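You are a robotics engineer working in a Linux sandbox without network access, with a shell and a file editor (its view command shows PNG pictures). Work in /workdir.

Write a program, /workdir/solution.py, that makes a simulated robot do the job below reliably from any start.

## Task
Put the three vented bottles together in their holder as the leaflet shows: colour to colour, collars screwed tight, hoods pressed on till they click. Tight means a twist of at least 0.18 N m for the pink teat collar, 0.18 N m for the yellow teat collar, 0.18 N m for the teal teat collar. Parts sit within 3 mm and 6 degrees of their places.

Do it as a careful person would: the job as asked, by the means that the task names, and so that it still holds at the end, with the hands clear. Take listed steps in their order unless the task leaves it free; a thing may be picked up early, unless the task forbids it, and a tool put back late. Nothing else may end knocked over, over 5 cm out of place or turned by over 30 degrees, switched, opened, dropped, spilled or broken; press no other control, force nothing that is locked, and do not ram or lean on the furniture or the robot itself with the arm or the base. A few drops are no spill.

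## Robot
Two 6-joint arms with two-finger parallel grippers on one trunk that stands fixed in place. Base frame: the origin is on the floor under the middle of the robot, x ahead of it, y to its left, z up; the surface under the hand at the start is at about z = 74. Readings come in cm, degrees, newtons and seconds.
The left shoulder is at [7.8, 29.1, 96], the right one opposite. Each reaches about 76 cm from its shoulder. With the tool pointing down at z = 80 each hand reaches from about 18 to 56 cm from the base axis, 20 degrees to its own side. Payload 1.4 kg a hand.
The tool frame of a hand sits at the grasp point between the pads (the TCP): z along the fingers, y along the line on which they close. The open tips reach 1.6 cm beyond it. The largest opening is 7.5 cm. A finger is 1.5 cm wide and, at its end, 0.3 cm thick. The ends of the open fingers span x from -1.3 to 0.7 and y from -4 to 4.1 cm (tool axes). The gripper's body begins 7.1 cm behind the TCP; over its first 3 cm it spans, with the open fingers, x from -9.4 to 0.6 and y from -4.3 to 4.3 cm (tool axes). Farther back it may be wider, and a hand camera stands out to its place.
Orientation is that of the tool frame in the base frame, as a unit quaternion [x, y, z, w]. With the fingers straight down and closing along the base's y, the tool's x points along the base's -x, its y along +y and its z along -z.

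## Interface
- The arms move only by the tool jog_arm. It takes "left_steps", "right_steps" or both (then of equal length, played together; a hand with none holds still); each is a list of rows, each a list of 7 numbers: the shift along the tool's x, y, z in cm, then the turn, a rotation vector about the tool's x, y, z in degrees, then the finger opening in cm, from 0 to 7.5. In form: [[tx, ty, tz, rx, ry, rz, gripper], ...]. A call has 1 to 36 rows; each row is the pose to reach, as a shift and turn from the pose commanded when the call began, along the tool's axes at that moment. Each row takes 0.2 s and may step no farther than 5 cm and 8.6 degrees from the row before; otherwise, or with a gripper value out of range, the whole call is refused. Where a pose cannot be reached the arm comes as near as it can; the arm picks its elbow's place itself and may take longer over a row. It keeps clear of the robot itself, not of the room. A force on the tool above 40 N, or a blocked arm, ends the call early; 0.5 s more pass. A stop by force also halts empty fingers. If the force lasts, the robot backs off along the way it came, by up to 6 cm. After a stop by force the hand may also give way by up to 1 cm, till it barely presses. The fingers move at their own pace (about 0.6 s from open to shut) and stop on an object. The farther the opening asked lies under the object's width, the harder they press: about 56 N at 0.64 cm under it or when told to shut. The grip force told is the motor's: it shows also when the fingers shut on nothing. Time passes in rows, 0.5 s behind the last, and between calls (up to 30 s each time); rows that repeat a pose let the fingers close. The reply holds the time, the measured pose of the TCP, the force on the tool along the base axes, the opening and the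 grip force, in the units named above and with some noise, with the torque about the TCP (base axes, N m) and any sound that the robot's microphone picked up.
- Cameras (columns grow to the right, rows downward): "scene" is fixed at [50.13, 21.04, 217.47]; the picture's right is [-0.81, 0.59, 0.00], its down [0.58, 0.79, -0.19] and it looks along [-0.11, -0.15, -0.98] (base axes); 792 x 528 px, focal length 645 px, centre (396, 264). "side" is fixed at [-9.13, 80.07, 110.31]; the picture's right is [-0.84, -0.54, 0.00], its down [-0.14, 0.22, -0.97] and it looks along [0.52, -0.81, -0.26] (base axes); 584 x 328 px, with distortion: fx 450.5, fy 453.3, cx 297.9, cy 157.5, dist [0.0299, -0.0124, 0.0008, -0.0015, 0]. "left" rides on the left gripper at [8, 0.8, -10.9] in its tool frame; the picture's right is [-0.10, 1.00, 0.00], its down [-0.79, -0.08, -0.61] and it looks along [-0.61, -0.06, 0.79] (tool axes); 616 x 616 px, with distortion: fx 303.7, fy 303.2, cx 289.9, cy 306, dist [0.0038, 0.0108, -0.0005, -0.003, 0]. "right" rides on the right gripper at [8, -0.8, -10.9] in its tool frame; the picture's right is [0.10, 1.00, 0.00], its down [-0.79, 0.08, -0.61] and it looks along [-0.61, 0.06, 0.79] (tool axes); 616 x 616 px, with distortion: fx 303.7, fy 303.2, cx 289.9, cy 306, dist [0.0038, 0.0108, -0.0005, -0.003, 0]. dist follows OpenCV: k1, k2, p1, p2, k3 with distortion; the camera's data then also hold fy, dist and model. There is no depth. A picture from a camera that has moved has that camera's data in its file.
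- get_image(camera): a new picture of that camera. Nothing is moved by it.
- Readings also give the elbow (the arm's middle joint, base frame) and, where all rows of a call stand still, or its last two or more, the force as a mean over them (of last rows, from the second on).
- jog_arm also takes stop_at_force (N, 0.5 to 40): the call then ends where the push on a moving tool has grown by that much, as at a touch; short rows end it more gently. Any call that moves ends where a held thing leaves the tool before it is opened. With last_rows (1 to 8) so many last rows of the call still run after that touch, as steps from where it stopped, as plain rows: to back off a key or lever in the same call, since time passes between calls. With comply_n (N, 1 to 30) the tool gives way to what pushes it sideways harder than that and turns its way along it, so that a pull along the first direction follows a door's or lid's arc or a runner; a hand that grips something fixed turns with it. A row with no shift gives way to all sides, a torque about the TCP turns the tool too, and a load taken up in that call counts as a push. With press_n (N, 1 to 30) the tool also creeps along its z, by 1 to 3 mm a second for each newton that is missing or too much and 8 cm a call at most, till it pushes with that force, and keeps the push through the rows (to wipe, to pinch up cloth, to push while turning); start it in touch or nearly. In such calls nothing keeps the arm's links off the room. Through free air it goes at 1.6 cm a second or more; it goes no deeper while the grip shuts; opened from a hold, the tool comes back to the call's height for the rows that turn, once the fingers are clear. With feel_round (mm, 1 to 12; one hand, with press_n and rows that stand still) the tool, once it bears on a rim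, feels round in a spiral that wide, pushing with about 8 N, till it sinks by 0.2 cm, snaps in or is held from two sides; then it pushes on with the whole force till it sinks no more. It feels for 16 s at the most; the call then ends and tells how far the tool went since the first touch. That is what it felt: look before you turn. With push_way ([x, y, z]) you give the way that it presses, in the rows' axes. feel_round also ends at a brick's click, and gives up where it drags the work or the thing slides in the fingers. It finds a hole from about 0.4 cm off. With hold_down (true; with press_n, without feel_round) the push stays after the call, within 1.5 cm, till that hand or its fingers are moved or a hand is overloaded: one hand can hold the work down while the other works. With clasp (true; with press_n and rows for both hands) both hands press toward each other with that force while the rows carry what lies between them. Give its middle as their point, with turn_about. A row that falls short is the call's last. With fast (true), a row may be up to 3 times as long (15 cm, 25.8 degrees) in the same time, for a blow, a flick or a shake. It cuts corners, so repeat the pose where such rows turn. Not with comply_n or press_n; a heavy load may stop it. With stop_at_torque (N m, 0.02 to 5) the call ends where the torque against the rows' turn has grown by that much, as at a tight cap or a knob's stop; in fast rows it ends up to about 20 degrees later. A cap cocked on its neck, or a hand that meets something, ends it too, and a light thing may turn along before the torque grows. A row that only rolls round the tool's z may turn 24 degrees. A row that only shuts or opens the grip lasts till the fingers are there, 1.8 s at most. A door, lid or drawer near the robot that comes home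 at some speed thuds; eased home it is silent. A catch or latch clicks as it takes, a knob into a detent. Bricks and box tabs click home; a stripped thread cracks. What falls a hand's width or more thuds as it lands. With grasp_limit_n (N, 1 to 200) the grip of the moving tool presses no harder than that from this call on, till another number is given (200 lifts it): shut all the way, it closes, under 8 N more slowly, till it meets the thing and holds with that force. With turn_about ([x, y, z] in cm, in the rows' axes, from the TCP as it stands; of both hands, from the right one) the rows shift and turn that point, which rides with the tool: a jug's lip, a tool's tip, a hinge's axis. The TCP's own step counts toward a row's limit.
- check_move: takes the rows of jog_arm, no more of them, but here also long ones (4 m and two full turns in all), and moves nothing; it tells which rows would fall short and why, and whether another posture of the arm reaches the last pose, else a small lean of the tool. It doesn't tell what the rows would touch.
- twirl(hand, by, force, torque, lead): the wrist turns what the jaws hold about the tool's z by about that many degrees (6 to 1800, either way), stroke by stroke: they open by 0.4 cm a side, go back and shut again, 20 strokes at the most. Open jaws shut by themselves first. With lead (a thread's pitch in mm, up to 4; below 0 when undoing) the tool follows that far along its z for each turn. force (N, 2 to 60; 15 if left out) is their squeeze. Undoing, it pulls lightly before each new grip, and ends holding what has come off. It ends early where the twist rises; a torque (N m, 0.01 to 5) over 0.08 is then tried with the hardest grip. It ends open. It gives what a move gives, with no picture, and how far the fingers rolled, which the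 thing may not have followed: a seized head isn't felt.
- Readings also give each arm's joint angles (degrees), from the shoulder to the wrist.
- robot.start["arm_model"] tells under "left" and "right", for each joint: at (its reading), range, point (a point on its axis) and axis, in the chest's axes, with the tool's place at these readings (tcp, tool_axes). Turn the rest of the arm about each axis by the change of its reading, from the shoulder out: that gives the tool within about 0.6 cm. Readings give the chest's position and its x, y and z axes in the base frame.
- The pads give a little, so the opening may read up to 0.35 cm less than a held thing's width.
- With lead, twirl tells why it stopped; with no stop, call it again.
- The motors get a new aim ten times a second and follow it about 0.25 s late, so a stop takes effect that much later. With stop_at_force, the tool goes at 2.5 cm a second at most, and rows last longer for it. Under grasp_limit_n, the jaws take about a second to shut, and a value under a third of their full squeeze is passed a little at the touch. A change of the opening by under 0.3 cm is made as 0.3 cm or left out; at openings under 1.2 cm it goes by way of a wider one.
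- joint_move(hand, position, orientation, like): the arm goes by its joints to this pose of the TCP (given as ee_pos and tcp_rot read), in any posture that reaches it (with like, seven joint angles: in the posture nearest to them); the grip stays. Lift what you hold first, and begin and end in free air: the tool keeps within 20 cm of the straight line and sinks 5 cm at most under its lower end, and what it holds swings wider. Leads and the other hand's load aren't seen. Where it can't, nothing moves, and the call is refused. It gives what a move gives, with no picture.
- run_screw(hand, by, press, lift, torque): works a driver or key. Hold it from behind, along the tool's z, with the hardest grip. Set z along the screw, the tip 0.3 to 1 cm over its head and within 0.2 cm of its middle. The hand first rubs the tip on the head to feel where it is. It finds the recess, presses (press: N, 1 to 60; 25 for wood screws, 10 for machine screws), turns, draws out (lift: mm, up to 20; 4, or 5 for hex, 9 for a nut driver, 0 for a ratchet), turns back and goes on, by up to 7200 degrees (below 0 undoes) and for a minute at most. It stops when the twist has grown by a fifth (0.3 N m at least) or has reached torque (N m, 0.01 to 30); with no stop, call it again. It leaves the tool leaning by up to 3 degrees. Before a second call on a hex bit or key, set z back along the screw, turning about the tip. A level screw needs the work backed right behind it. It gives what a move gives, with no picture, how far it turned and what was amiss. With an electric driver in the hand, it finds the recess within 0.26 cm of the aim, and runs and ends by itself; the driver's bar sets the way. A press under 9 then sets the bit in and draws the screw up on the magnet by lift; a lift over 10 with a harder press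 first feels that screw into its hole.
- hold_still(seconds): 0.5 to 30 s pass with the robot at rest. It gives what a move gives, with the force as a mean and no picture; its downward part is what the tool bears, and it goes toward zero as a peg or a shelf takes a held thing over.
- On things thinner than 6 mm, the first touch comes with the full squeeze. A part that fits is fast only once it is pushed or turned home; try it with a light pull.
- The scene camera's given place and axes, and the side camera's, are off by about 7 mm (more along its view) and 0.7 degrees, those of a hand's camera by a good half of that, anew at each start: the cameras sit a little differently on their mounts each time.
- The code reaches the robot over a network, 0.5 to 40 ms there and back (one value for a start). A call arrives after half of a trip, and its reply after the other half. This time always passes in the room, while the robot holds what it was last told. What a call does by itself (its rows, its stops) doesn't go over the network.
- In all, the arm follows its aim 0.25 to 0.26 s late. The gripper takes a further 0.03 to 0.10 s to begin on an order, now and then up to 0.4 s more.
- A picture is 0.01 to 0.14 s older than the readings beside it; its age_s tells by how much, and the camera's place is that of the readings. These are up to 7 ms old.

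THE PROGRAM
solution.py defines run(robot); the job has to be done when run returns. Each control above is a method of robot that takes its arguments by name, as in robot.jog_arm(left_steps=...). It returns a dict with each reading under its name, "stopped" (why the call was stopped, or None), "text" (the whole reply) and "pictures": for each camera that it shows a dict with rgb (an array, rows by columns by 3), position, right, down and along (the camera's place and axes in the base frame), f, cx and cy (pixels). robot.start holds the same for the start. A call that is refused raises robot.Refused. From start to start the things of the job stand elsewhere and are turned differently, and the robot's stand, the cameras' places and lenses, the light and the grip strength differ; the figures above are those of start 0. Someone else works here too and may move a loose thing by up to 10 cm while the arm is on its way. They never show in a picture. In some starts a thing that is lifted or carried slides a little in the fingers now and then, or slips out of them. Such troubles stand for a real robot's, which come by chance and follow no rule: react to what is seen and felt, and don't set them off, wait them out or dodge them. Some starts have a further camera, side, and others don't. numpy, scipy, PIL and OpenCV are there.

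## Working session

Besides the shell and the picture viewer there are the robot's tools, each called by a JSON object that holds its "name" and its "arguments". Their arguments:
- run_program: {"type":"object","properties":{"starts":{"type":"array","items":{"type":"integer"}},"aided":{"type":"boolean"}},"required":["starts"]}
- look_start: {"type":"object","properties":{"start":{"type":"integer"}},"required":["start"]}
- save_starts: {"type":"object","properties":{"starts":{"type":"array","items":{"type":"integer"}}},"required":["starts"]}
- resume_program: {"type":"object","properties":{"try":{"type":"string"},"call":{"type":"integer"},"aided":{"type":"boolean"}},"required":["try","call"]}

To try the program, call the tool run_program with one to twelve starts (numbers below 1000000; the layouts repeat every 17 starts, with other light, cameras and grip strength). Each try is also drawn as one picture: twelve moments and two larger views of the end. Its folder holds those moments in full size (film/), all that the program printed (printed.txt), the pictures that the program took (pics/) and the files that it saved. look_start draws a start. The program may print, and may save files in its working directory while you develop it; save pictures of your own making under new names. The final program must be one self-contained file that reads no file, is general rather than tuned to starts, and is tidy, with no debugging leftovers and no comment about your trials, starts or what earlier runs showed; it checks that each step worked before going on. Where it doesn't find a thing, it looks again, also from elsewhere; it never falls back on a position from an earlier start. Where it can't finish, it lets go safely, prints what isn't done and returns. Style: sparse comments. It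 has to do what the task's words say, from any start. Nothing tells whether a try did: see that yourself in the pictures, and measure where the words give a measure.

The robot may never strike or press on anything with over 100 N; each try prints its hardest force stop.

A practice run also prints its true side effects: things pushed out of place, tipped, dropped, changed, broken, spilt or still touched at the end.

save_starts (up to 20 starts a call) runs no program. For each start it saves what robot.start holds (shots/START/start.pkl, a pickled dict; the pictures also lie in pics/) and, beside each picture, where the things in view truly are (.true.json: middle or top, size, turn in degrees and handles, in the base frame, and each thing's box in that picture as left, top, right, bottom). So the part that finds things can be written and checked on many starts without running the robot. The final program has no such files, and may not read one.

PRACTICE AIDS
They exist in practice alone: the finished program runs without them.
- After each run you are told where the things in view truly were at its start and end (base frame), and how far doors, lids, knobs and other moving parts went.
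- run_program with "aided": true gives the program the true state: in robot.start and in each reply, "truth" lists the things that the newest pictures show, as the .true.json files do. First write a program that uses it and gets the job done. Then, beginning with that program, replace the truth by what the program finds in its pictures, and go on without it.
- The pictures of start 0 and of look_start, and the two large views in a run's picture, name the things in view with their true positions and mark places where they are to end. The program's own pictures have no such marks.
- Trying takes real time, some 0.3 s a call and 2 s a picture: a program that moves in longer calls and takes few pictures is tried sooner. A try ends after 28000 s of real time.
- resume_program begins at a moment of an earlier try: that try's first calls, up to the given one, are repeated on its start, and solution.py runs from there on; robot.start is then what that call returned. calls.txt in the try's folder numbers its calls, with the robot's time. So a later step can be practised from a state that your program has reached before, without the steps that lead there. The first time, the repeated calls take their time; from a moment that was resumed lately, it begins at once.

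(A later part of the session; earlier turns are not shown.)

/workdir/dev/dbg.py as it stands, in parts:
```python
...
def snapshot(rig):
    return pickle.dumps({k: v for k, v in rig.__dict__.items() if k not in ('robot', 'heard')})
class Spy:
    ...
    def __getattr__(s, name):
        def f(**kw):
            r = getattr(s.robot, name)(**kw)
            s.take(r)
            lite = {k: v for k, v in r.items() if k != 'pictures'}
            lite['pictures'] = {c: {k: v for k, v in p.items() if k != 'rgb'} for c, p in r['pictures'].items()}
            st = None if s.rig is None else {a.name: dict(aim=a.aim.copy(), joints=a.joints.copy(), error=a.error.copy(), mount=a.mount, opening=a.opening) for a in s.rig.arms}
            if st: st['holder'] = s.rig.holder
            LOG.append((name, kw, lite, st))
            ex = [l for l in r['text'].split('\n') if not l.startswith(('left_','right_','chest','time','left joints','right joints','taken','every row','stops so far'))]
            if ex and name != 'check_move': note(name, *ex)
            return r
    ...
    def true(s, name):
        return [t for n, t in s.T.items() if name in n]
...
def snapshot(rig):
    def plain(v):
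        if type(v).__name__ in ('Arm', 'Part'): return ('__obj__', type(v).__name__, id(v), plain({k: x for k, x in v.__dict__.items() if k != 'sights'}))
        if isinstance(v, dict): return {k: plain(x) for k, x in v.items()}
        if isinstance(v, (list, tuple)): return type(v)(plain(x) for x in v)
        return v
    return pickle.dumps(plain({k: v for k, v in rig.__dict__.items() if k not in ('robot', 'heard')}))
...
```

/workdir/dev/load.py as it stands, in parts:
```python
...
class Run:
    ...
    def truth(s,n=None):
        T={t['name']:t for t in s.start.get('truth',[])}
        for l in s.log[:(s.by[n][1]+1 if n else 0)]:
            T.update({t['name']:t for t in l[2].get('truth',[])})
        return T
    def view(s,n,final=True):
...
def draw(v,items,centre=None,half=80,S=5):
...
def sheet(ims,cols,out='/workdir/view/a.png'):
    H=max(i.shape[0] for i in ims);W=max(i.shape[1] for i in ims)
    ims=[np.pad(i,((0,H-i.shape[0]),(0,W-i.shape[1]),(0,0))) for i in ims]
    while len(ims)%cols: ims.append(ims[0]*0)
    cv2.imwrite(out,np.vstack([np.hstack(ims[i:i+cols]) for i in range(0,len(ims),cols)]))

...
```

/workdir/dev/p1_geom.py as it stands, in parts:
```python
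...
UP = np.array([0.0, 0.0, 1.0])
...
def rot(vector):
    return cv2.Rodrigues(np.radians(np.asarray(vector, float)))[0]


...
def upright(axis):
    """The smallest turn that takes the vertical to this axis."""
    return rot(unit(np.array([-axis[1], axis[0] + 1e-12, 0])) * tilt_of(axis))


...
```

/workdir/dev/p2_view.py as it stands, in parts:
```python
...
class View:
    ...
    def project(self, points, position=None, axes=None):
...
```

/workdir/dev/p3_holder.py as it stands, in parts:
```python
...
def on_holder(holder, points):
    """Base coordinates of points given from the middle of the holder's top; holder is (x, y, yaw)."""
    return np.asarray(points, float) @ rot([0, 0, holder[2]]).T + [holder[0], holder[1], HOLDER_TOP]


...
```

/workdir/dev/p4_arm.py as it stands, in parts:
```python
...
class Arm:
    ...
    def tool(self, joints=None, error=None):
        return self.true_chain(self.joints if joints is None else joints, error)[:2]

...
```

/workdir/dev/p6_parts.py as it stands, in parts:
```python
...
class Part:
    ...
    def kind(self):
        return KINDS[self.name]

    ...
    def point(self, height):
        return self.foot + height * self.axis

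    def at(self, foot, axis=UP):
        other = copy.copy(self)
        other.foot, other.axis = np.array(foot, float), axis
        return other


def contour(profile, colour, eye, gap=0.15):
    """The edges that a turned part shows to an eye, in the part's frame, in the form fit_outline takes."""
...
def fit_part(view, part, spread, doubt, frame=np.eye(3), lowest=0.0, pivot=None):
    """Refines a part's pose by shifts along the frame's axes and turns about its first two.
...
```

{"name": "run_program", "arguments": {"starts": [0], "aided": true}}

```text
start 0: the program ran to its end; ended at 299 s after 169 calls; force stops 0; side effects: vb collar pink is still touched; picture: runs/017_start0/film.png
truly, at the start (base frame, cm): bottle holder middle [43.8, 3.2, 75.8], turned -118.0 degrees; pink vented bottle middle [38.4, 27.5, 79.2], turned -104.0 degrees; vent tube middle [47.6, 40.5, 80.2], turned -91.0 degrees; yellow vented bottle middle [26.8, 21.9, 79.2], turned -70.0 degrees; vent tube middle [47.6, 35.0, 80.2], turned -91.0 degrees; teal vented bottle middle [25.9, 36.5, 79.2], turned -63.0 degrees; vent tube middle [47.5, 29.5, 80.2], turned -91.0 degrees; pink teat collar middle [22.6, -25.9, 76.6], turned -4.0 degrees; pink bottle hood middle [42.6, -14.4, 76.3], turned -16.0 degrees; yellow teat collar middle [31.8, -15.1, 76.6], turned 30.0 degrees; yellow bottle hood middle [50.1, -35.3, 76.3], turned -37.0 degrees; teal teat collar middle [31.9, -26.9, 76.6], turned -22.0 degrees; teal bottle hood middle [52.9, -21.4, 76.3], turned 18.0 degrees; drying stand middle [47.6, 35.0, 78.8], turned -91.0 degrees; leaflet middle [68.9, 6.5, 87.3], turned -86.0 degrees
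truly, at the end (base frame, cm): bottle holder middle [43.8, 3.2, 75.8], turned -118.0 degrees; pink vented bottle middle [47.5, 10.3, 80.3], turned -176.0 degrees; vent tube middle [40.1, -3.9, 82.0], turned 170.0 degrees; yellow vented bottle middle [43.8, 3.2, 80.3], turned -86.0 degrees; vent tube middle [47.6, 10.3, 82.0], turned -123.0 degrees; teal vented bottle middle [40.1, -3.9, 80.3], turned -178.0 degrees; vent tube middle [43.7, 3.1, 82.0], turned -164.0 degrees; pink teat collar middle [47.3, 9.7, 91.6], turned -75.0 degrees; pink bottle hood middle [42.6, -14.4, 76.3], turned -16.0 degrees; yellow teat collar middle [31.8, -15.1, 76.6], turned 30.0 degrees; yellow bottle hood middle [50.1, -35.3, 76.3], turned -37.0 degrees; teal teat collar middle [31.9, -26.9, 76.6], turned -22.0 degrees; teal bottle hood middle [52.9, -21.4, 76.3], turned 18.0 degrees; leaflet middle [68.9, 6.5, 87.3], turned -86.0 degrees; drying stand middle [47.5, 35.2, 78.8], turned -90.0 degrees
er vent for the pink bottle [-0.49 -0.35] 1.82 0.45 TRUE miss [-0.5 -0.2] tilt 0 foot 87.4
[149]       settle [-0.3  -0.19  0.35] [0. 0. 0. 0. 0. 0.]
[150]       settle [-0.1  -0.07  0.33] [-0.14  0.27  0.09 -0.32  0.24  0.04]
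[151]       settle [0.02 0.01 0.04] [-0.2   0.5   0.16 -0.45  0.31  0.08]
[152]       held vent for the pink bottle [ 0.02  0.02 -0.01] [ 0. -0. -0.] [(0.83)] ERR [ 0.2  -0.12 -0.06] tilt 0
[152]       holder [0.01 0.01 0.07] 0.87
[152]       seat pink bottle [0.02 0.05 0.03] [ 0. -0.  1.] 0.71 ERR [ 0.09 -0.01 -0.02] tilt 0
[152]    over vent for the pink bottle [-0.04 -0.  ] 1.02 0.45 TRUE miss [-0.1  0.1] tilt 0 foot 86.6
[153]    down [-0.12 -0.09 -0.11] [ 3.8 -1.7  1.1]
[154]    down [-0.14 -0.15  0.33] [1.6 0.2 1.7]
[158]       holder [-0.12  0.08 -0.09] 0.86
[158]       seat pink bottle [-0.    0.08  0.16] [-0.   -0.01  1.  ] 0.71 ERR [0.05 0.01 0.11] tilt 0
[158]    check vent for the pink bottle [-0.08  0.03  0.12] 1.5 0.74 ERR [-0.1  -0.08  0.14] tilt 0
[158] MARK install collar pink
[158]    plan pink collar right [12.26 95.18 40.  ] 14.59 16.16
[158]       cross left [ 28.  40. 101.] [((0.0), 101)]
[159]       cross right [ 21.69 -26.57  82.1 ] [((0.1), 107), ((0.1), 109), ((0.1), 111)]
[161]    pick pink collar [-0.44 -0.06  0.23] 0.66 ERR [-0.23 -0.44  0.19] tilt 0
[164]    grip [-0.16 -0.13 -0.13] 4.32
[165]       cross right [46.35  9.85 89.94] [((0.1), 108), ((0.1), 110), ((0.1), 112)]
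[167]       held pink collar [ 0.3   0.18 -0.42] [ 0.04  0.01 -0.  ] [(0.35), (0.41), (0.39), (0.37), np.float32(0.0), 0.0, (0.31)] ERR [ 0.46  0.36 -0.31] tilt 1
[167]       holder [-0.04  0.1   0.22] 0.52
Trying again: the holder is not where it was.
[167]       cross right [45.97  9.64 90.31] [((0.7), 106), ((0.7), 108), ((0.7), 110)]
[169]       held pink collar [-0.24 -0.01 -0.07] [ 0.06  0.03 -0.  ] [(0.39), (0.08), (0.4), (0.37), np.float32(0.0), (0.29), (0.35)] ERR [ 0.37  0.39 -0.39] tilt 3
[169]       holder [0.02 0.14 0.18] 0.51
Trying again: the holder is not where it was.
Traceback (most recent call last):
  File "solution.py", line 1477, in run
    try: experiment(rig, spy)
         ~~~~~~~~~~^^^^^^^^^^
  File "solution.py", line 1505, in experiment
    g.work()
    ~~~~~~^^
  File "solution.py", line 1393, in work
    self.persist(self.install, part)
    ~~~~~~~~~~~~^^^^^^^^^^^^^^^^^^^^
  File "solution.py", line 1382, in persist
    raise Trouble(f"gave up on the {part}")
<run_path>.Trouble: gave up on the pink collar
```

```bash
cd /workdir; cut -c1-190 runs/017_start0/printed.txt | grep -v "settle" | head -150
```

```text
[0]       cross left [ 28.  40. 101.] [((0.0), 101)]
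[1]       cross right [ 28. -40. 101.] [((0.0), 101)]
[21] left calibration 9 [1.35 0.56 0.94 2.57 2.64 1.32 1.67 1.35 2.5 ] [ 0.76 -0.29  1.89  1.33  2.48 -0.86  0.46 -0.28  0.45  0.12 -0.63 -1.28  0.26 -0.49  0.2   0.08  0.04 -0.   -0.09  0.0
[21]       cross left [ 28.  40. 101.] [((0.0), 101)]
[36] right calibration 7 [0.54 1.36 0.72 1.84 0.88 1.17 1.47] [ 0.1   0.64 -0.37 -6.95 -0.7   1.66 -3.75 -0.95  0.17 -0.87 -0.19 -1.18 -0.02 -0.23  0.16  0.03 -0.   -0.01 -0.03  0.03  0.01] 
[36]       cross right [ 28. -40. 101.] [((0.0), 101)]
[38]       cross right [ 25.53 -27.79 103.  ] [((0.0), 103)]
[40]       at pink bottle None [] 
[40]       at yellow bottle None [] 
[40]       at teal bottle None [] 
[40]       at vent for the pink bottle None [(0.62)] 
[40]       at vent for the yellow bottle None [(0.62)] 
[40]       at vent for the teal bottle None [(0.62)] 
[40]       at pink collar [ 21.64 -25.93  74.  ] [(0.56), (0.62)] ERR [ 0.12 -0.41 -0.03] tilt 0
[40]       at yellow collar [ 30.93 -15.26  74.  ] [(0.48), (0.75)] ERR [ 0.04 -0.39 -0.03] tilt 0
[40]       at teal collar [ 30.88 -27.07  74.  ] [(0.57), (0.67)] ERR [ 0.07 -0.4  -0.03] tilt 0
[40]       at pink hood [ 41.86 -14.7   74.  ] [(1.0), (0.96)] ERR [ 0.16 -0.36 -0.05] tilt 0
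[40]       at yellow hood [ 49.13 -35.9   74.  ] [(1.0), (0.91)] ERR [ 0.26 -0.55 -0.05] tilt 0
[40]       at teal hood [ 52.02 -21.97  74.  ] [(1.0), (0.96)] ERR [ 0.13 -0.47 -0.05] tilt 0
[41]       cross right [ 28. -40. 101.] [((0.0), 103)]
[42]       cross left [ 28.14  27.74 103.  ] [((0.0), 103)]
[44]       at pink bottle None [(0.74)] 
[44]       at yellow bottle None [(0.67)] 
[44]       at teal bottle None [(0.65)] 
[44]       at vent for the pink bottle [47.42 35.05 75.2 ] [(0.62), (0.72)] ERR [-0.05  0.07  0.02] tilt 0
[44]       at vent for the yellow bottle [47.19 29.52 75.2 ] [(0.6), (0.71)] ERR [-0.09  0.04  0.02] tilt 0
[44]       at vent for the teal bottle [47.63 40.44 75.2 ] [(0.62), (0.67)] ERR [ 0.08 -0.04  0.02] tilt 0
[44]       at pink collar [ 21.64 -25.93  74.  ] [(0.55)] ERR [ 0.12 -0.41 -0.03] tilt 0
[44]       at yellow collar [ 30.93 -15.26  74.  ] [(0.49)] ERR [ 0.04 -0.39 -0.03] tilt 0
[44]       at teal collar [ 30.88 -27.07  74.  ] [(0.57)] ERR [ 0.07 -0.4  -0.03] tilt 0
[44]       at pink hood [ 41.43 -13.74  74.  ] [(1.0), (1.0)] ERR [-0.28  0.59 -0.05] tilt 0
[44]       at yellow hood [ 49.13 -35.9   74.  ] [(1.0)] ERR [ 0.26 -0.55 -0.05] tilt 0
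[44]       at teal hood [ 51.37 -20.88  74.  ] [(1.0), (1.0)] ERR [-0.53  0.6  -0.05] tilt 0
[44]       cross left [ 41.52  29.19 103.  ] [((0.0), 103)]
[46]       at pink bottle None [(0.74)] 
[46]       at yellow bottle None [(0.67)] 
[46]       at teal bottle None [(0.65)] 
[46]       at vent for the pink bottle [47.56 35.03 75.2 ] [(0.62), (0.72), (0.67)] ERR [0.09 0.05 0.02] tilt 0
[46]       at vent for the yellow bottle [47.34 29.53 75.2 ] [(0.6), (0.71), (0.67)] ERR [0.06 0.05 0.02] tilt 0
[46]       at vent for the teal bottle [47.77 40.48 75.2 ] [(0.62), (0.67), (0.64)] ERR [0.21 0.01 0.02] tilt 0
[46]       at pink collar [ 21.64 -25.93  74.  ] [(0.73)] ERR [ 0.12 -0.41 -0.03] tilt 0
[46]       at yellow collar [ 30.93 -15.26  74.  ] [(0.49)] ERR [ 0.04 -0.39 -0.03] tilt 0
[46]       at teal collar [ 30.88 -27.07  74.  ] [(0.57)] ERR [ 0.07 -0.4  -0.03] tilt 0
[46]       at pink hood [ 41.53 -13.86  74.  ] [(1.0), (1.0), (0.78)] ERR [-0.18  0.47 -0.05] tilt 0
[46]       at yellow hood [ 49.13 -35.9   74.  ] [(1.0)] ERR [ 0.26 -0.55 -0.05] tilt 0
[46]       at teal hood [ 51.48 -20.96  74.  ] [(1.0), (1.0), (1.0)] ERR [-0.42  0.53 -0.05] tilt 0
[46]       cross left [ 32.92  26.99 103.  ] [((0.0), 103)]
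[48]       at pink bottle [38.24 27.64 74.  ] [(0.74), (0.7)] ERR [ 0.09  0.02 -0.05] tilt 0
[48]       at yellow bottle [26.52 22.34 74.  ] [(0.67), (0.68)] ERR [ 0.06  0.13 -0.05] tilt 0
[48]       at teal bottle None [(0.65)] 
[48]       at vent for the pink bottle [47.55 34.99 75.2 ] [(0.62), (0.72), (0.67), (0.6)] ERR [0.09 0.01 0.02] tilt 0
[48]       at vent for the yellow bottle [47.75 40.44 75.2 ] [(0.62), (0.67), (0.64), (0.66)] ERR [ 0.2  -0.03  0.02] tilt 0
[48]       at vent for the teal bottle [47.33 29.5  75.2 ] [(0.6), (0.71), (0.67), (0.6)] ERR [0.04 0.02 0.02] tilt 0
[48]       at pink collar [ 21.64 -25.93  74.  ] [(0.73)] ERR [ 0.12 -0.41 -0.03] tilt 0
[48]       at yellow collar [ 30.93 -15.26  74.  ] [(0.49)] ERR [ 0.04 -0.39 -0.03] tilt 0
[48]       at teal collar [ 30.88 -27.07  74.  ] [(0.57)] ERR [ 0.07 -0.4  -0.03] tilt 0
[48]       at pink hood [ 41.47 -13.85  74.  ] [(1.0), (1.0), (0.78), (1.0)] ERR [-0.24  0.48 -0.05] tilt 0
[48]       at yellow hood [ 49.13 -35.9   74.  ] [(1.0)] ERR [ 0.26 -0.55 -0.05] tilt 0
[48]       at teal hood [ 51.43 -20.96  74.  ] [(1.0), (1.0), (1.0), (1.0)] ERR [-0.47  0.53 -0.05] tilt 0
[48]       cross left [ 44.78  29.05 103.  ] [((0.0), 103)]
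[50]       at pink bottle [38.24 27.64 74.  ] [(0.74), (0.7)] ERR [ 0.09  0.02 -0.05] tilt 0
[50]       at yellow bottle [26.52 22.34 74.  ] [(0.67), (0.68)] ERR [ 0.06  0.13 -0.05] tilt 0
[50]       at teal bottle None [(0.65)] 
[50]       at vent for the pink bottle [47.55 35.05 75.2 ] [(0.62), (0.72), (0.67), (0.6), (0.64)] ERR [0.09 0.06 0.02] tilt 0
[50]       at vent for the yellow bottle [47.75 40.5  75.2 ] [(0.62), (0.67), (0.64), (0.66), (0.65)] ERR [0.19 0.02 0.02] tilt 0
[50]       at vent for the teal bottle [47.34 29.55 75.2 ] [(0.6), (0.71), (0.67), (0.6), (0.54)] ERR [0.06 0.06 0.02] tilt 0
[50]       at pink collar [ 21.64 -25.93  74.  ] [(0.73)] ERR [ 0.12 -0.41 -0.03] tilt 0
[50]       at yellow collar [ 30.93 -15.26  74.  ] [(0.49)] ERR [ 0.04 -0.39 -0.03] tilt 0
[50]       at teal collar [ 30.88 -27.07  74.  ] [(0.57)] ERR [ 0.07 -0.4  -0.03] tilt 0
[50]       at pink hood [ 41.47 -13.85  74.  ] [(1.0), (1.0), (0.78), (1.0)] ERR [-0.24  0.48 -0.05] tilt 0
[50]       at yellow hood [ 49.13 -35.9   74.  ] [(1.0)] ERR [ 0.26 -0.55 -0.05] tilt 0
[50]       at teal hood [ 51.43 -20.96  74.  ] [(1.0), (1.0), (1.0), (1.0)] ERR [-0.47  0.53 -0.05] tilt 0
[50]       cross left [ 29.87  32.53 103.  ] [((0.0), 103)]
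[52]       at pink bottle [38.19 27.7  74.  ] [(0.74), (0.7), (0.64)] ERR [ 0.04  0.07 -0.05] tilt 0
[52]       at yellow bottle [26.52 22.34 74.  ] [(0.67), (0.68)] ERR [ 0.06  0.13 -0.05] tilt 0
[52]       at teal bottle [25.83 36.99 74.  ] [(0.65), (0.52)] ERR [ 0.03  0.17 -0.05] tilt 0
[52]       at vent for the pink bottle [47.5  35.05 75.2 ] [(0.62), (0.72), (0.67), (0.6), (0.64), (0.61)] ERR [0.03 0.07 0.02] tilt 0
[52]       at vent for the yellow bottle [47.29 29.56 75.2 ] [(0.6), (0.71), (0.67), (0.6), (0.54), (0.62)] ERR [0.01 0.08 0.02] tilt 0
[52]       at vent for the teal bottle [47.75 40.5  75.2 ] [(0.62), (0.67), (0.64), (0.66), (0.65)] ERR [0.19 0.02 0.02] tilt 0
[52]       at pink collar [ 21.64 -25.93  74.  ] [(0.73)] ERR [ 0.12 -0.41 -0.03] tilt 0
[52]       at yellow collar [ 30.93 -15.26  74.  ] [(0.49)] ERR [ 0.04 -0.39 -0.03] tilt 0
[52]       at teal collar [ 30.88 -27.07  74.  ] [(0.57)] ERR [ 0.07 -0.4  -0.03] tilt 0
[52]       at pink hood [ 41.47 -13.85  74.  ] [(1.0), (1.0), (0.78), (1.0)] ERR [-0.24  0.48 -0.05] tilt 0
[52]       at yellow hood [ 49.13 -35.9   74.  ] [(1.0)] ERR [ 0.26 -0.55 -0.05] tilt 0
[52]       at teal hood [ 51.43 -20.96  74.  ] [(1.0), (1.0), (1.0), (1.0)] ERR [-0.47  0.53 -0.05] tilt 0
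[52] MARK install bottle teal
[52]    plan teal bottle left [ 1.02 69.81 25.  ] 19.42 21.03
[52]       cross left [25.68 36.59 87.41] [((0.0), 103)]
[54]    pick teal bottle [-0.23  0.1  -0.04] 0.83 ERR [-0.16  0.22 -0.09] tilt 0
[57]    grip [-0.31  0.16 -0.3 ] 4.54
[58]       cross left [39.04 -3.49 85.9 ] [((0.2), 108), ((0.2), 110), ((0.2), 112)]
[60]       held teal bottle [ 0.19 -0.05 -0.36] [ 0.01 -0.03 -0.  ] [(0.75)] ERR [ 0.35 -0.45 -0.4 ] tilt 1
[60]       holder [-0.06 -0.09  0.05] 0.9
[60]    over teal bottle [0.08 0.08] 0.85 2.12 TRUE miss [-0.24  0.26] tilt 1 foot 78.8
[63]       held teal bottle [ 0.01 -0.01 -0.02] [ 0. -0.  0.] [(0.72)] ERR [ 0.31 -0.51 -0.4 ] tilt 3
[63]       holder [-0.08 -0.05 -0.05] 0.92
[63]    over teal bottle [ 0.16 -0.02] 0.95 0.28 TRUE miss [-0.24  0.46] tilt 3 foot 78.8
[65]       held teal bottle [-0.  0.  0.] [-0.  0. -0.] [(0.73)] ERR [ 0.4  -0.41 -0.37] tilt 3
[65]       holder [-0.02  0.03 -0.  ] 0.9
[65]    over teal bottle [ 0.08 -0.09] 1.08 0.1 TRUE miss [-0.34  0.36] tilt 3 foot 79.0
[66]    down [ 0.1  -0.3   0.14] [ 0.2 -0.4  2.2]
[67]    down [ 0.12 -0.24 -0.23] [-2.   1.8  1.7]
[71]       holder [0.23 0.03 0.04] 0.79
[71]    check teal bottle [-0.04 -0.08  0.21] 0.23 0.86 ERR [ 0.   -0.05  0.16] tilt 0
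[71] MARK install bottle yellow
[71]    plan yellow bottle left [  1.72 -60.94  30.  ] -20.47 21.91
[71]       cross left [26.28 22.78 87.37] [((0.0), 88)]
[73]    pick yellow bottle [-0.15 -0.14 -0.07] 0.86 ERR [-0.13  0.08 -0.12] tilt 0
[76]    grip [-0.15 -0.1  -0.11] 4.5
[77]       cross left [43.13  3.64 86.05] [((0.2), 106), ((0.2), 108), ((0.2), 110)]
[79]       held yellow bottle [ 0.01 -0.18 -0.28] [ 0.02 -0.04 -0.  ] [(0.64), (0.64), (0.64), (0.63), (0.53), (0.64), (0.42)] ERR [-0.2  -0.65 -0.39] tilt 1
[79]       holder [-0.29 -0.14 -0.13] 0.77
[79]    over yellow bottle [0.08 0.01] 0.87 2.65 TRUE miss [0.1 0.3] tilt 1 foot 78.8
[82]       held yellow bottle [0. 0. 0.] [-0.  0.  0.] [(0.63), (0.62), (0.63), (0.62), (0.6), (0.62), (0.41)] ERR [ 0.16 -0.57 -0.31] tilt 2
[82]       holder [-0.   -0.02 -0.06] 0.79
[82]    over yellow bottle [-0.04  0.07] 0.84 0.17 TRUE miss [-0.2  0.6] tilt 2 foot 78.7
[83]    down [ 0.23 -0.16  0.31] [ 0.  -0.1  2.2]
[84]    down [-0.03 -0.19 -0.09] [-0.3 -0.7  2.3]
[88]       holder [ 0.21  0.14 -0.02] 0.9
[88]    check yellow bottle [-0.03 -0.02  0.13] 0.18 0.77 ERR [-0.03 -0.02  0.08] tilt 0
[88] MARK install bottle pink
[88]    plan pink bottle left [ 1.45 -4.16 30.  ] -4.09 32.28
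[88]       cross left [37.69 27.73 87.37] [((0.0), 88)]
[90]    pick pink bottle [-0.12  0.06 -0.07] 0.85 ERR [-0.11  0.17 -0.12] tilt 0
[93]    grip [-0.16  0.09 -0.21] 4.5
[94]       cross left [46.89 10.79 85.95] [((0.2), 108), ((0.2), 110), ((0.2), 112)]
[96]       held pink bottle [ 0.06 -0.03 -0.14] [ 0.   -0.03 -0.  ] [(0.6), (0.37), (0.61), (0.6), (0.13), (0.61), (0.35)] ERR [-0.03 -0.62 -0.25] tilt 1
[96]       holder [-0.17 -0.14 -0.1 ] 0.73
[96]    over pink bottle [ 0.24 -0.09] 1.11 1.75 TRUE miss [0.14 0.24] tilt 1 foot 79.0
[98]       held pink bottle [ 0.   -0.01 -0.01] [-0. -0. -0.] [(0.6), (0.33), (0.57), (0.59), (0.13), (0.13), (0.38)] ERR [ 0.09 -0.44 -0.2 ] tilt 1
[98]       holder [-0.01  0.04  0.1 ] 0.77
[98]    over pink bottle [-0.05 -0.04] 0.85 0.19 TRUE miss [-0.16  0.44] tilt 1 foot 78.7
[99]    down [ 0.14 -0.22  0.28] [-0.2  0.3  1.5]
[100]    down [ 0.   -0.11 -0.19] [-0.1 -0.1  3.4]
[104]       holder [0.14 0.05 0.09] 0.86
[104]    check pink bottle [0.   0.02 0.11] 0.4 0.83 ERR [ 0.05 -0.02  0.06] tilt 0
[104] MARK install vent teal
[104]    plan vent for the teal bottle left [ 0.92 54.23 20.  ] 14.12 43.05
[104]       cross left [47.55 40.22 88.38] [((0.0), 88)]
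[106]    pick vent for the teal bottle [-0.13  0.24 -0.  ] 0.72 ERR [0.03 0.33 0.02] tilt 0
[109]    grip [ 0.04  0.14 -0.  ] 1.63
[110]       cross left [39.11 -3.75 97.19] [((0.2), 107), ((0.2), 109), ((0.6), 111)]
[112]       held vent for the teal bottle [ 0.06  0.04 -0.04] [-0.01  0.    0.  ] [(0.88)] ERR [ 0.24 -0.08  0.09] tilt 1
[112]       holder [ 0.2  -0.16 -0.07] 0.88
[112]       seat teal bottle [-0.03 -0.11  0.18] [0.   0.01 1.  ] 0.64 ERR [ 0.03 -0.04  0.13] tilt 0
[112]    over vent for the teal bottle [-0.48  0.33] 0.77 0.24 TRUE miss [-0.5  0.2] tilt 1 foot 86.1
[115]       held vent for the teal bottle [-0.03  0.01  0.02] [ 0.  0. -0.] [(0.88)] ERR [-0.02  0.03  0.13] tilt 0
[115]       holder [-0.03  0.06 -0.03] 0.93
[115]       seat teal bottle [-0.02 -0.11  0.14] [0. 0. 1.] 0.64 ERR [ 0.03 -0.05  0.09] tilt 0
[115]    over vent for the teal bottle [-0.04 -0.1 ] 0.81 0.34 TRUE miss [ 0.  -0.1] tilt 0 foot 86.2
```

```bash
cd /workdir/dev; python3 - <<'E'
s=open('dbg.py').read()
s=s.replace("            if st: st['holder'] = s.rig.holder","            if st: st['holder'] = s.rig.holder; st['rig'] = snapshot(s.rig) if name == 'get_image' else None")
open('dbg.py','w').write(s)
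E
ls ../runs/017_start0/pics | grep png | tr '\n' ' '; cat > t_held.py <<'E'
exec(open('/workdir/dev/load.py').read())
r=Run('017')
ims=[]
def over(v,p,col,lowest=0):
    ax=upright(p.axis); return [(v.project(e[0]@ax.T+p.foot),col) for e in contour(p.kind.profile,p.paint,ax.T@(v.position-p.foot))]
for n,name,c in ((65,'bottle','teal'),(82,'bottle','yellow'),(167,'collar','pink')):
    n=min(r.by,key=lambda k:abs(r.by[k][1]+1-n))
    v=r.view(n); T={t['name']:t for t in r.log[r.by[n][1]][2]['truth']}
    t=T[{'bottle':c+' vented bottle','collar':c+' teat collar'}[name]]; h=r.truth(n)['bottle holder']; g=r.log[r.by[n][1]][3]['holder']
    ctr=on_holder(g,(np.array(t['centre'])-on_holder([*h['centre'][:2],h['yaw']],[0,0,0]))@rot([0,0,h['yaw']]))
    p=Part(name,c); p=p.at(ctr-UP*(p.height/2+.05))
    f,q=fit_part(v,p,[.5,.5,.5,4,4],.5)
    print(n,f.point(f.height/2)-p.point(p.height/2),f.axis,q,'tool',v.tool[1].T@(f.point(f.kind.pinch)-v.tool[0]),v.tool[1].T@(p.point(p.kind.pinch)-v.tool[0]))
    ims.append(draw(v,over(v,p,(0,255,0))+over(v,f,(0,0,255)),v.project(p.point(p.height/2)),110,2))
    ims.append(cv2.resize(np.ascontiguousarray(v.raw[...,::-1]),(440,440)))
sheet(ims[0::2]+ims[1::2],3)
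E
python3 t_held.py
```

```text
000_left.png 000_right.png 000_scene.png 000_side.png 004_scene.png 006_left.png 009_left.png 011_left.png 013_left.png 016_left.png 018_left.png 021_left.png 023_left.png 025_left.png 029_right.png 032_right.png 034_right.png 037_right.png 039_right.png 042_right.png 044_right.png 047_scene.png 049_right.png 050_scene.png 053_left.png 056_left.png 058_left.png 061_left.png 063_left.png 066_left.png 074_left.png 077_left.png 079_left.png 086_left.png 089_left.png 096_left.png 100_left.png 107_left.png 109_left.png 117_left.png 119_left.png 126_left.png 128_left.png 136_left.png 139_left.png 146_left.png 148_left.png 155_left.png 161_left.png 168_left.png 170_left.png 177_left.png 181_left.png 188_left.png 191_right.png 198_right.png 200_right.png 79 [ 0.38 -0.41 -0.31] [-0.  0.  1.] 0.7280701754385965 tool [-0.29  0.02  1.2 ] [0.06 0.03 0.68]
100 [ 0.14 -0.54 -0.23] [-0. -0.  1.] 0.6085106382978723 tool [-0.28  0.01  1.32] [0.07 0.01 0.82]
198 [ 0.17  0.22 -0.07] [ 0.   -0.06  1.  ] 0.4146341463414634 tool [-0.13  0.1   1.25] [ 0.03 -0.11  1.02]
```

View /workdir/view/a.png

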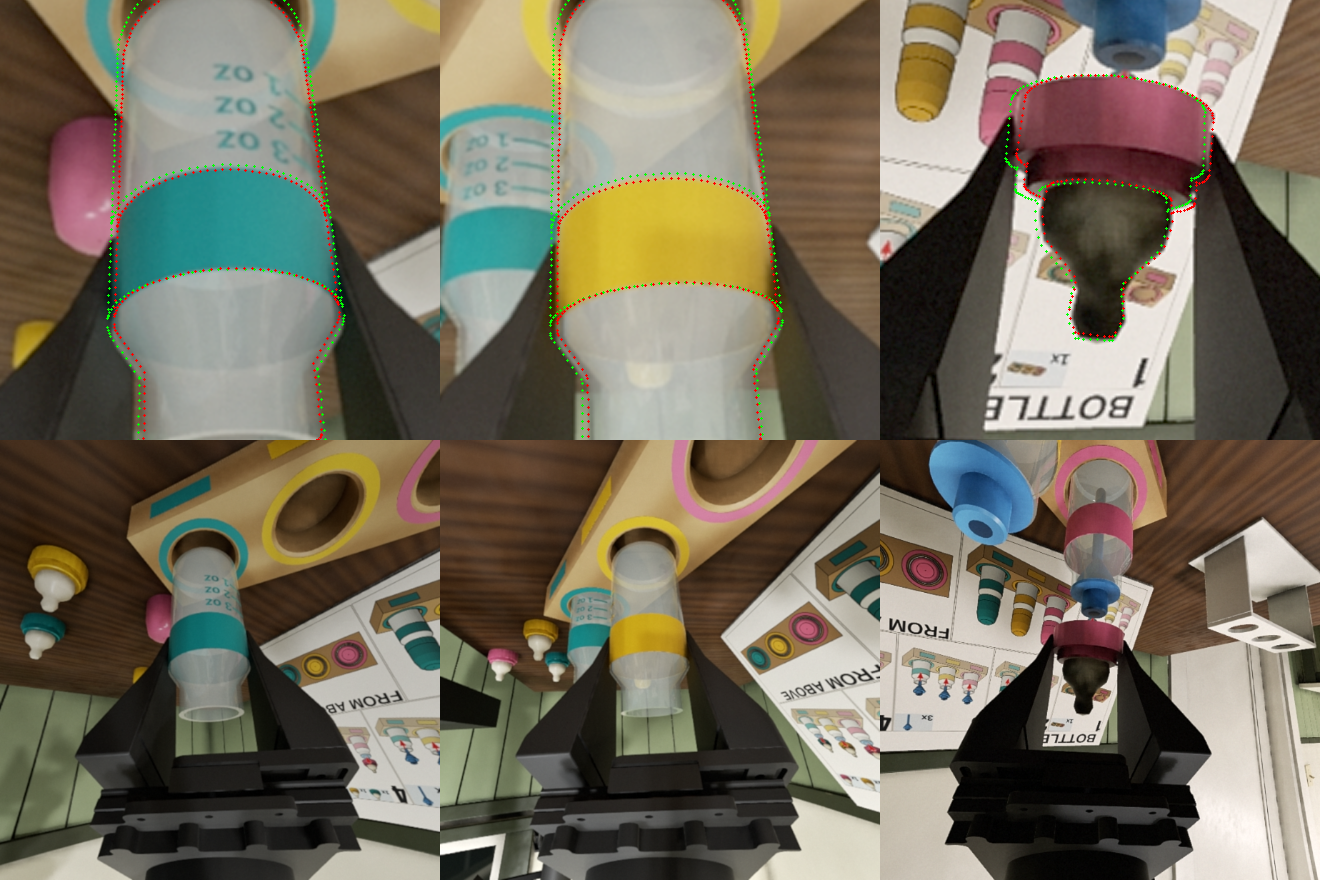

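```bash
cd /workdir/dev; cat old/pfit.py | head -50; python3 - <<'E'
import json
d=json.load(open('/workdir/shots/0/pics/000_scene.true.json'))
for v in d.values():
    if isinstance(v,list):
        for t in v: print(t['name'],t['size'])
E
```

```text
exec(open('load.py').read())
r=Run('006')
def pfit(kind,colour,items,make,p0,half,S=3,zmin=-1):
    views=[r.view(n) for n,_ in items]; C=[np.array(c,float) for _,c in items]
    p=np.array(p0,float); off=np.zeros((len(views),3))
    for reach in (6,4,3,2,2,2):
        data=[]
        for v,c,o in zip(views,C,off):
            E=[]
            for pts,tan,out,col in contour(make(p),colour,v.position-c-o,0.08):
                px=v.project(pts+c+o); al=v.project(pts+c+o+.01*tan)-px; n=unit(al[:,::-1]*[1,-1]); n*=np.sign(((v.project(pts+c+o+.01*out)-px)*n).sum(1))[:,None]
                d,s=v.edges(px,n,col,reach); t=px+d[:,None]*n; ok=(s>3)&v.visible(t)&(pts[:,2]>zmin)
                E.append((col,t[ok],n[ok]))
            data.append(E)
        def res(x):
            R=[]; q=x[:len(p)]; O=x[len(p):].reshape(-1,3)
            for v,c,o,E in zip(views,C,O,data):
                M={col:v.project(pts+c+o) for pts,_,_,col in contour(make(q),colour,v.position-c-o,0.02)}
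                for col,t,n in E:
                    if not len(t): continue
                    j=np.linalg.norm(t[:,None]-M[col][None],axis=2).argmin(1); R.append(((M[col][j]-t)*n).sum(1))
            return np.r_[np.concatenate(R),(q-p0)/.25,(O/[.1,.1,.05]).ravel()]
        x=np.r_[p,off.ravel()]
        for it in range(3):
            f=res(x); J=np.stack([(res(x+.02*e)-res(x-.02*e))/.04 for e in np.eye(len(x))],1); w=1/(1+(f/max(.6,reach/4))**2); w[-len(x):]=1
            x=x-np.linalg.solve(J.T@(J*w[:,None]),J.T@(w*f))
        p=x[:len(p)]; off=x[len(p):].reshape(-1,3)
    print(kind,p,'med',np.median(np.abs(f))); print(off)
    return [draw(v,[(v.project(pts+c+o),(0,255,0)) for pts,*_ in contour(make(p),colour,v.position-c-o)],v.project(c+[0,0,make(p)[-1][1]*(.5 if zmin<0 else .7)]),half,S) for v,c,o in zip(views,C,off)]
o,w='own','pale'
ims=pfit('hood','pink',[(n,[42.6,-14.4,74]) for n in (48,51,53,55)],lambda p:[(0,0,o),(p[0],0,o),(p[1],p[2],o),(p[3],p[4],o),(p[5],p[6],o),(0,p[6],o)],[2.25,2.15,2.2,1.85,3.8,1.2,4.6],75)
ims+=pfit('collar','yellow',[(n,[31.8,-15.1,74]) for n in (59,61,64,48)],lambda p:[(0,0,o),(p[0],0,o),(p[0],p[1],o),(p[2],p[1]+.1,o),(p[2],p[3],o),(p[4],p[3],w),(p[5],p[6],w),(p[7],p[8],w),(p[9],p[10],w),(p[11],p[12],w),(p[13],p[14],w),(0,p[14],w)],[2.25,1.4,1.9,2,1.5,1.45,2.8,1.1,3.4,.5,4,.6,4.7,.35,5.2],75)
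sheet(ims,4)
ims=pfit('bottle','pink',[(n,[38.4,27.5,74]) for n in (71,73,78,80)],lambda p:[(0,0,w),(p[0],0,w),(p[1],.3,w),(p[1],p[2],o),(p[1],p[3],w),(p[1],p[4],w),(p[5],p[6],w),(p[5],p[7],w),(0,p[7],w)],[2.15,2.38,5.6,7.7,7.9,1.7,9,10.4],95)
ims+=pfit('vent','blue',[(n,[47.6,35,75.2]) for n in (84,86,88,91)],lambda p:[(0,0,o),(.35,0,o),(.35,6,o),(1.2,7.6,o),(1.2,p[0],o),(p[1],p[0],o),(p[1],p[2],o),(p[3],p[2],o),(p[3],p[4],o),(0,p[4],o)],[8.5,1.7,8.7,.9,10.1],95,zmin=8.3)
sheet(ims,4,'/workdir/view/b.png')
bottle holder [24.0, 8.0, 3.7]
pink vented bottle [4.8, 4.8, 10.4]
vent tube [3.4, 3.4, 10.1]
yellow vented bottle [4.8, 4.8, 10.4]
vent tube [3.4, 3.4, 10.1]
teal vented bottle [4.8, 4.8, 10.4]
vent tube [3.4, 3.4, 10.1]
pink teat collar [4.5, 4.5, 5.2]
pink bottle hood [4.5, 4.5, 4.6]
yellow teat collar [4.5, 4.5, 5.2]
yellow bottle hood [4.5, 4.5, 4.6]
teal teat collar [4.5, 4.5, 5.2]
teal bottle hood [4.5, 4.5, 4.6]
drying stand [18.0, 8.0, 9.7]
leaflet [42.0, 19.3, 26.5]
```

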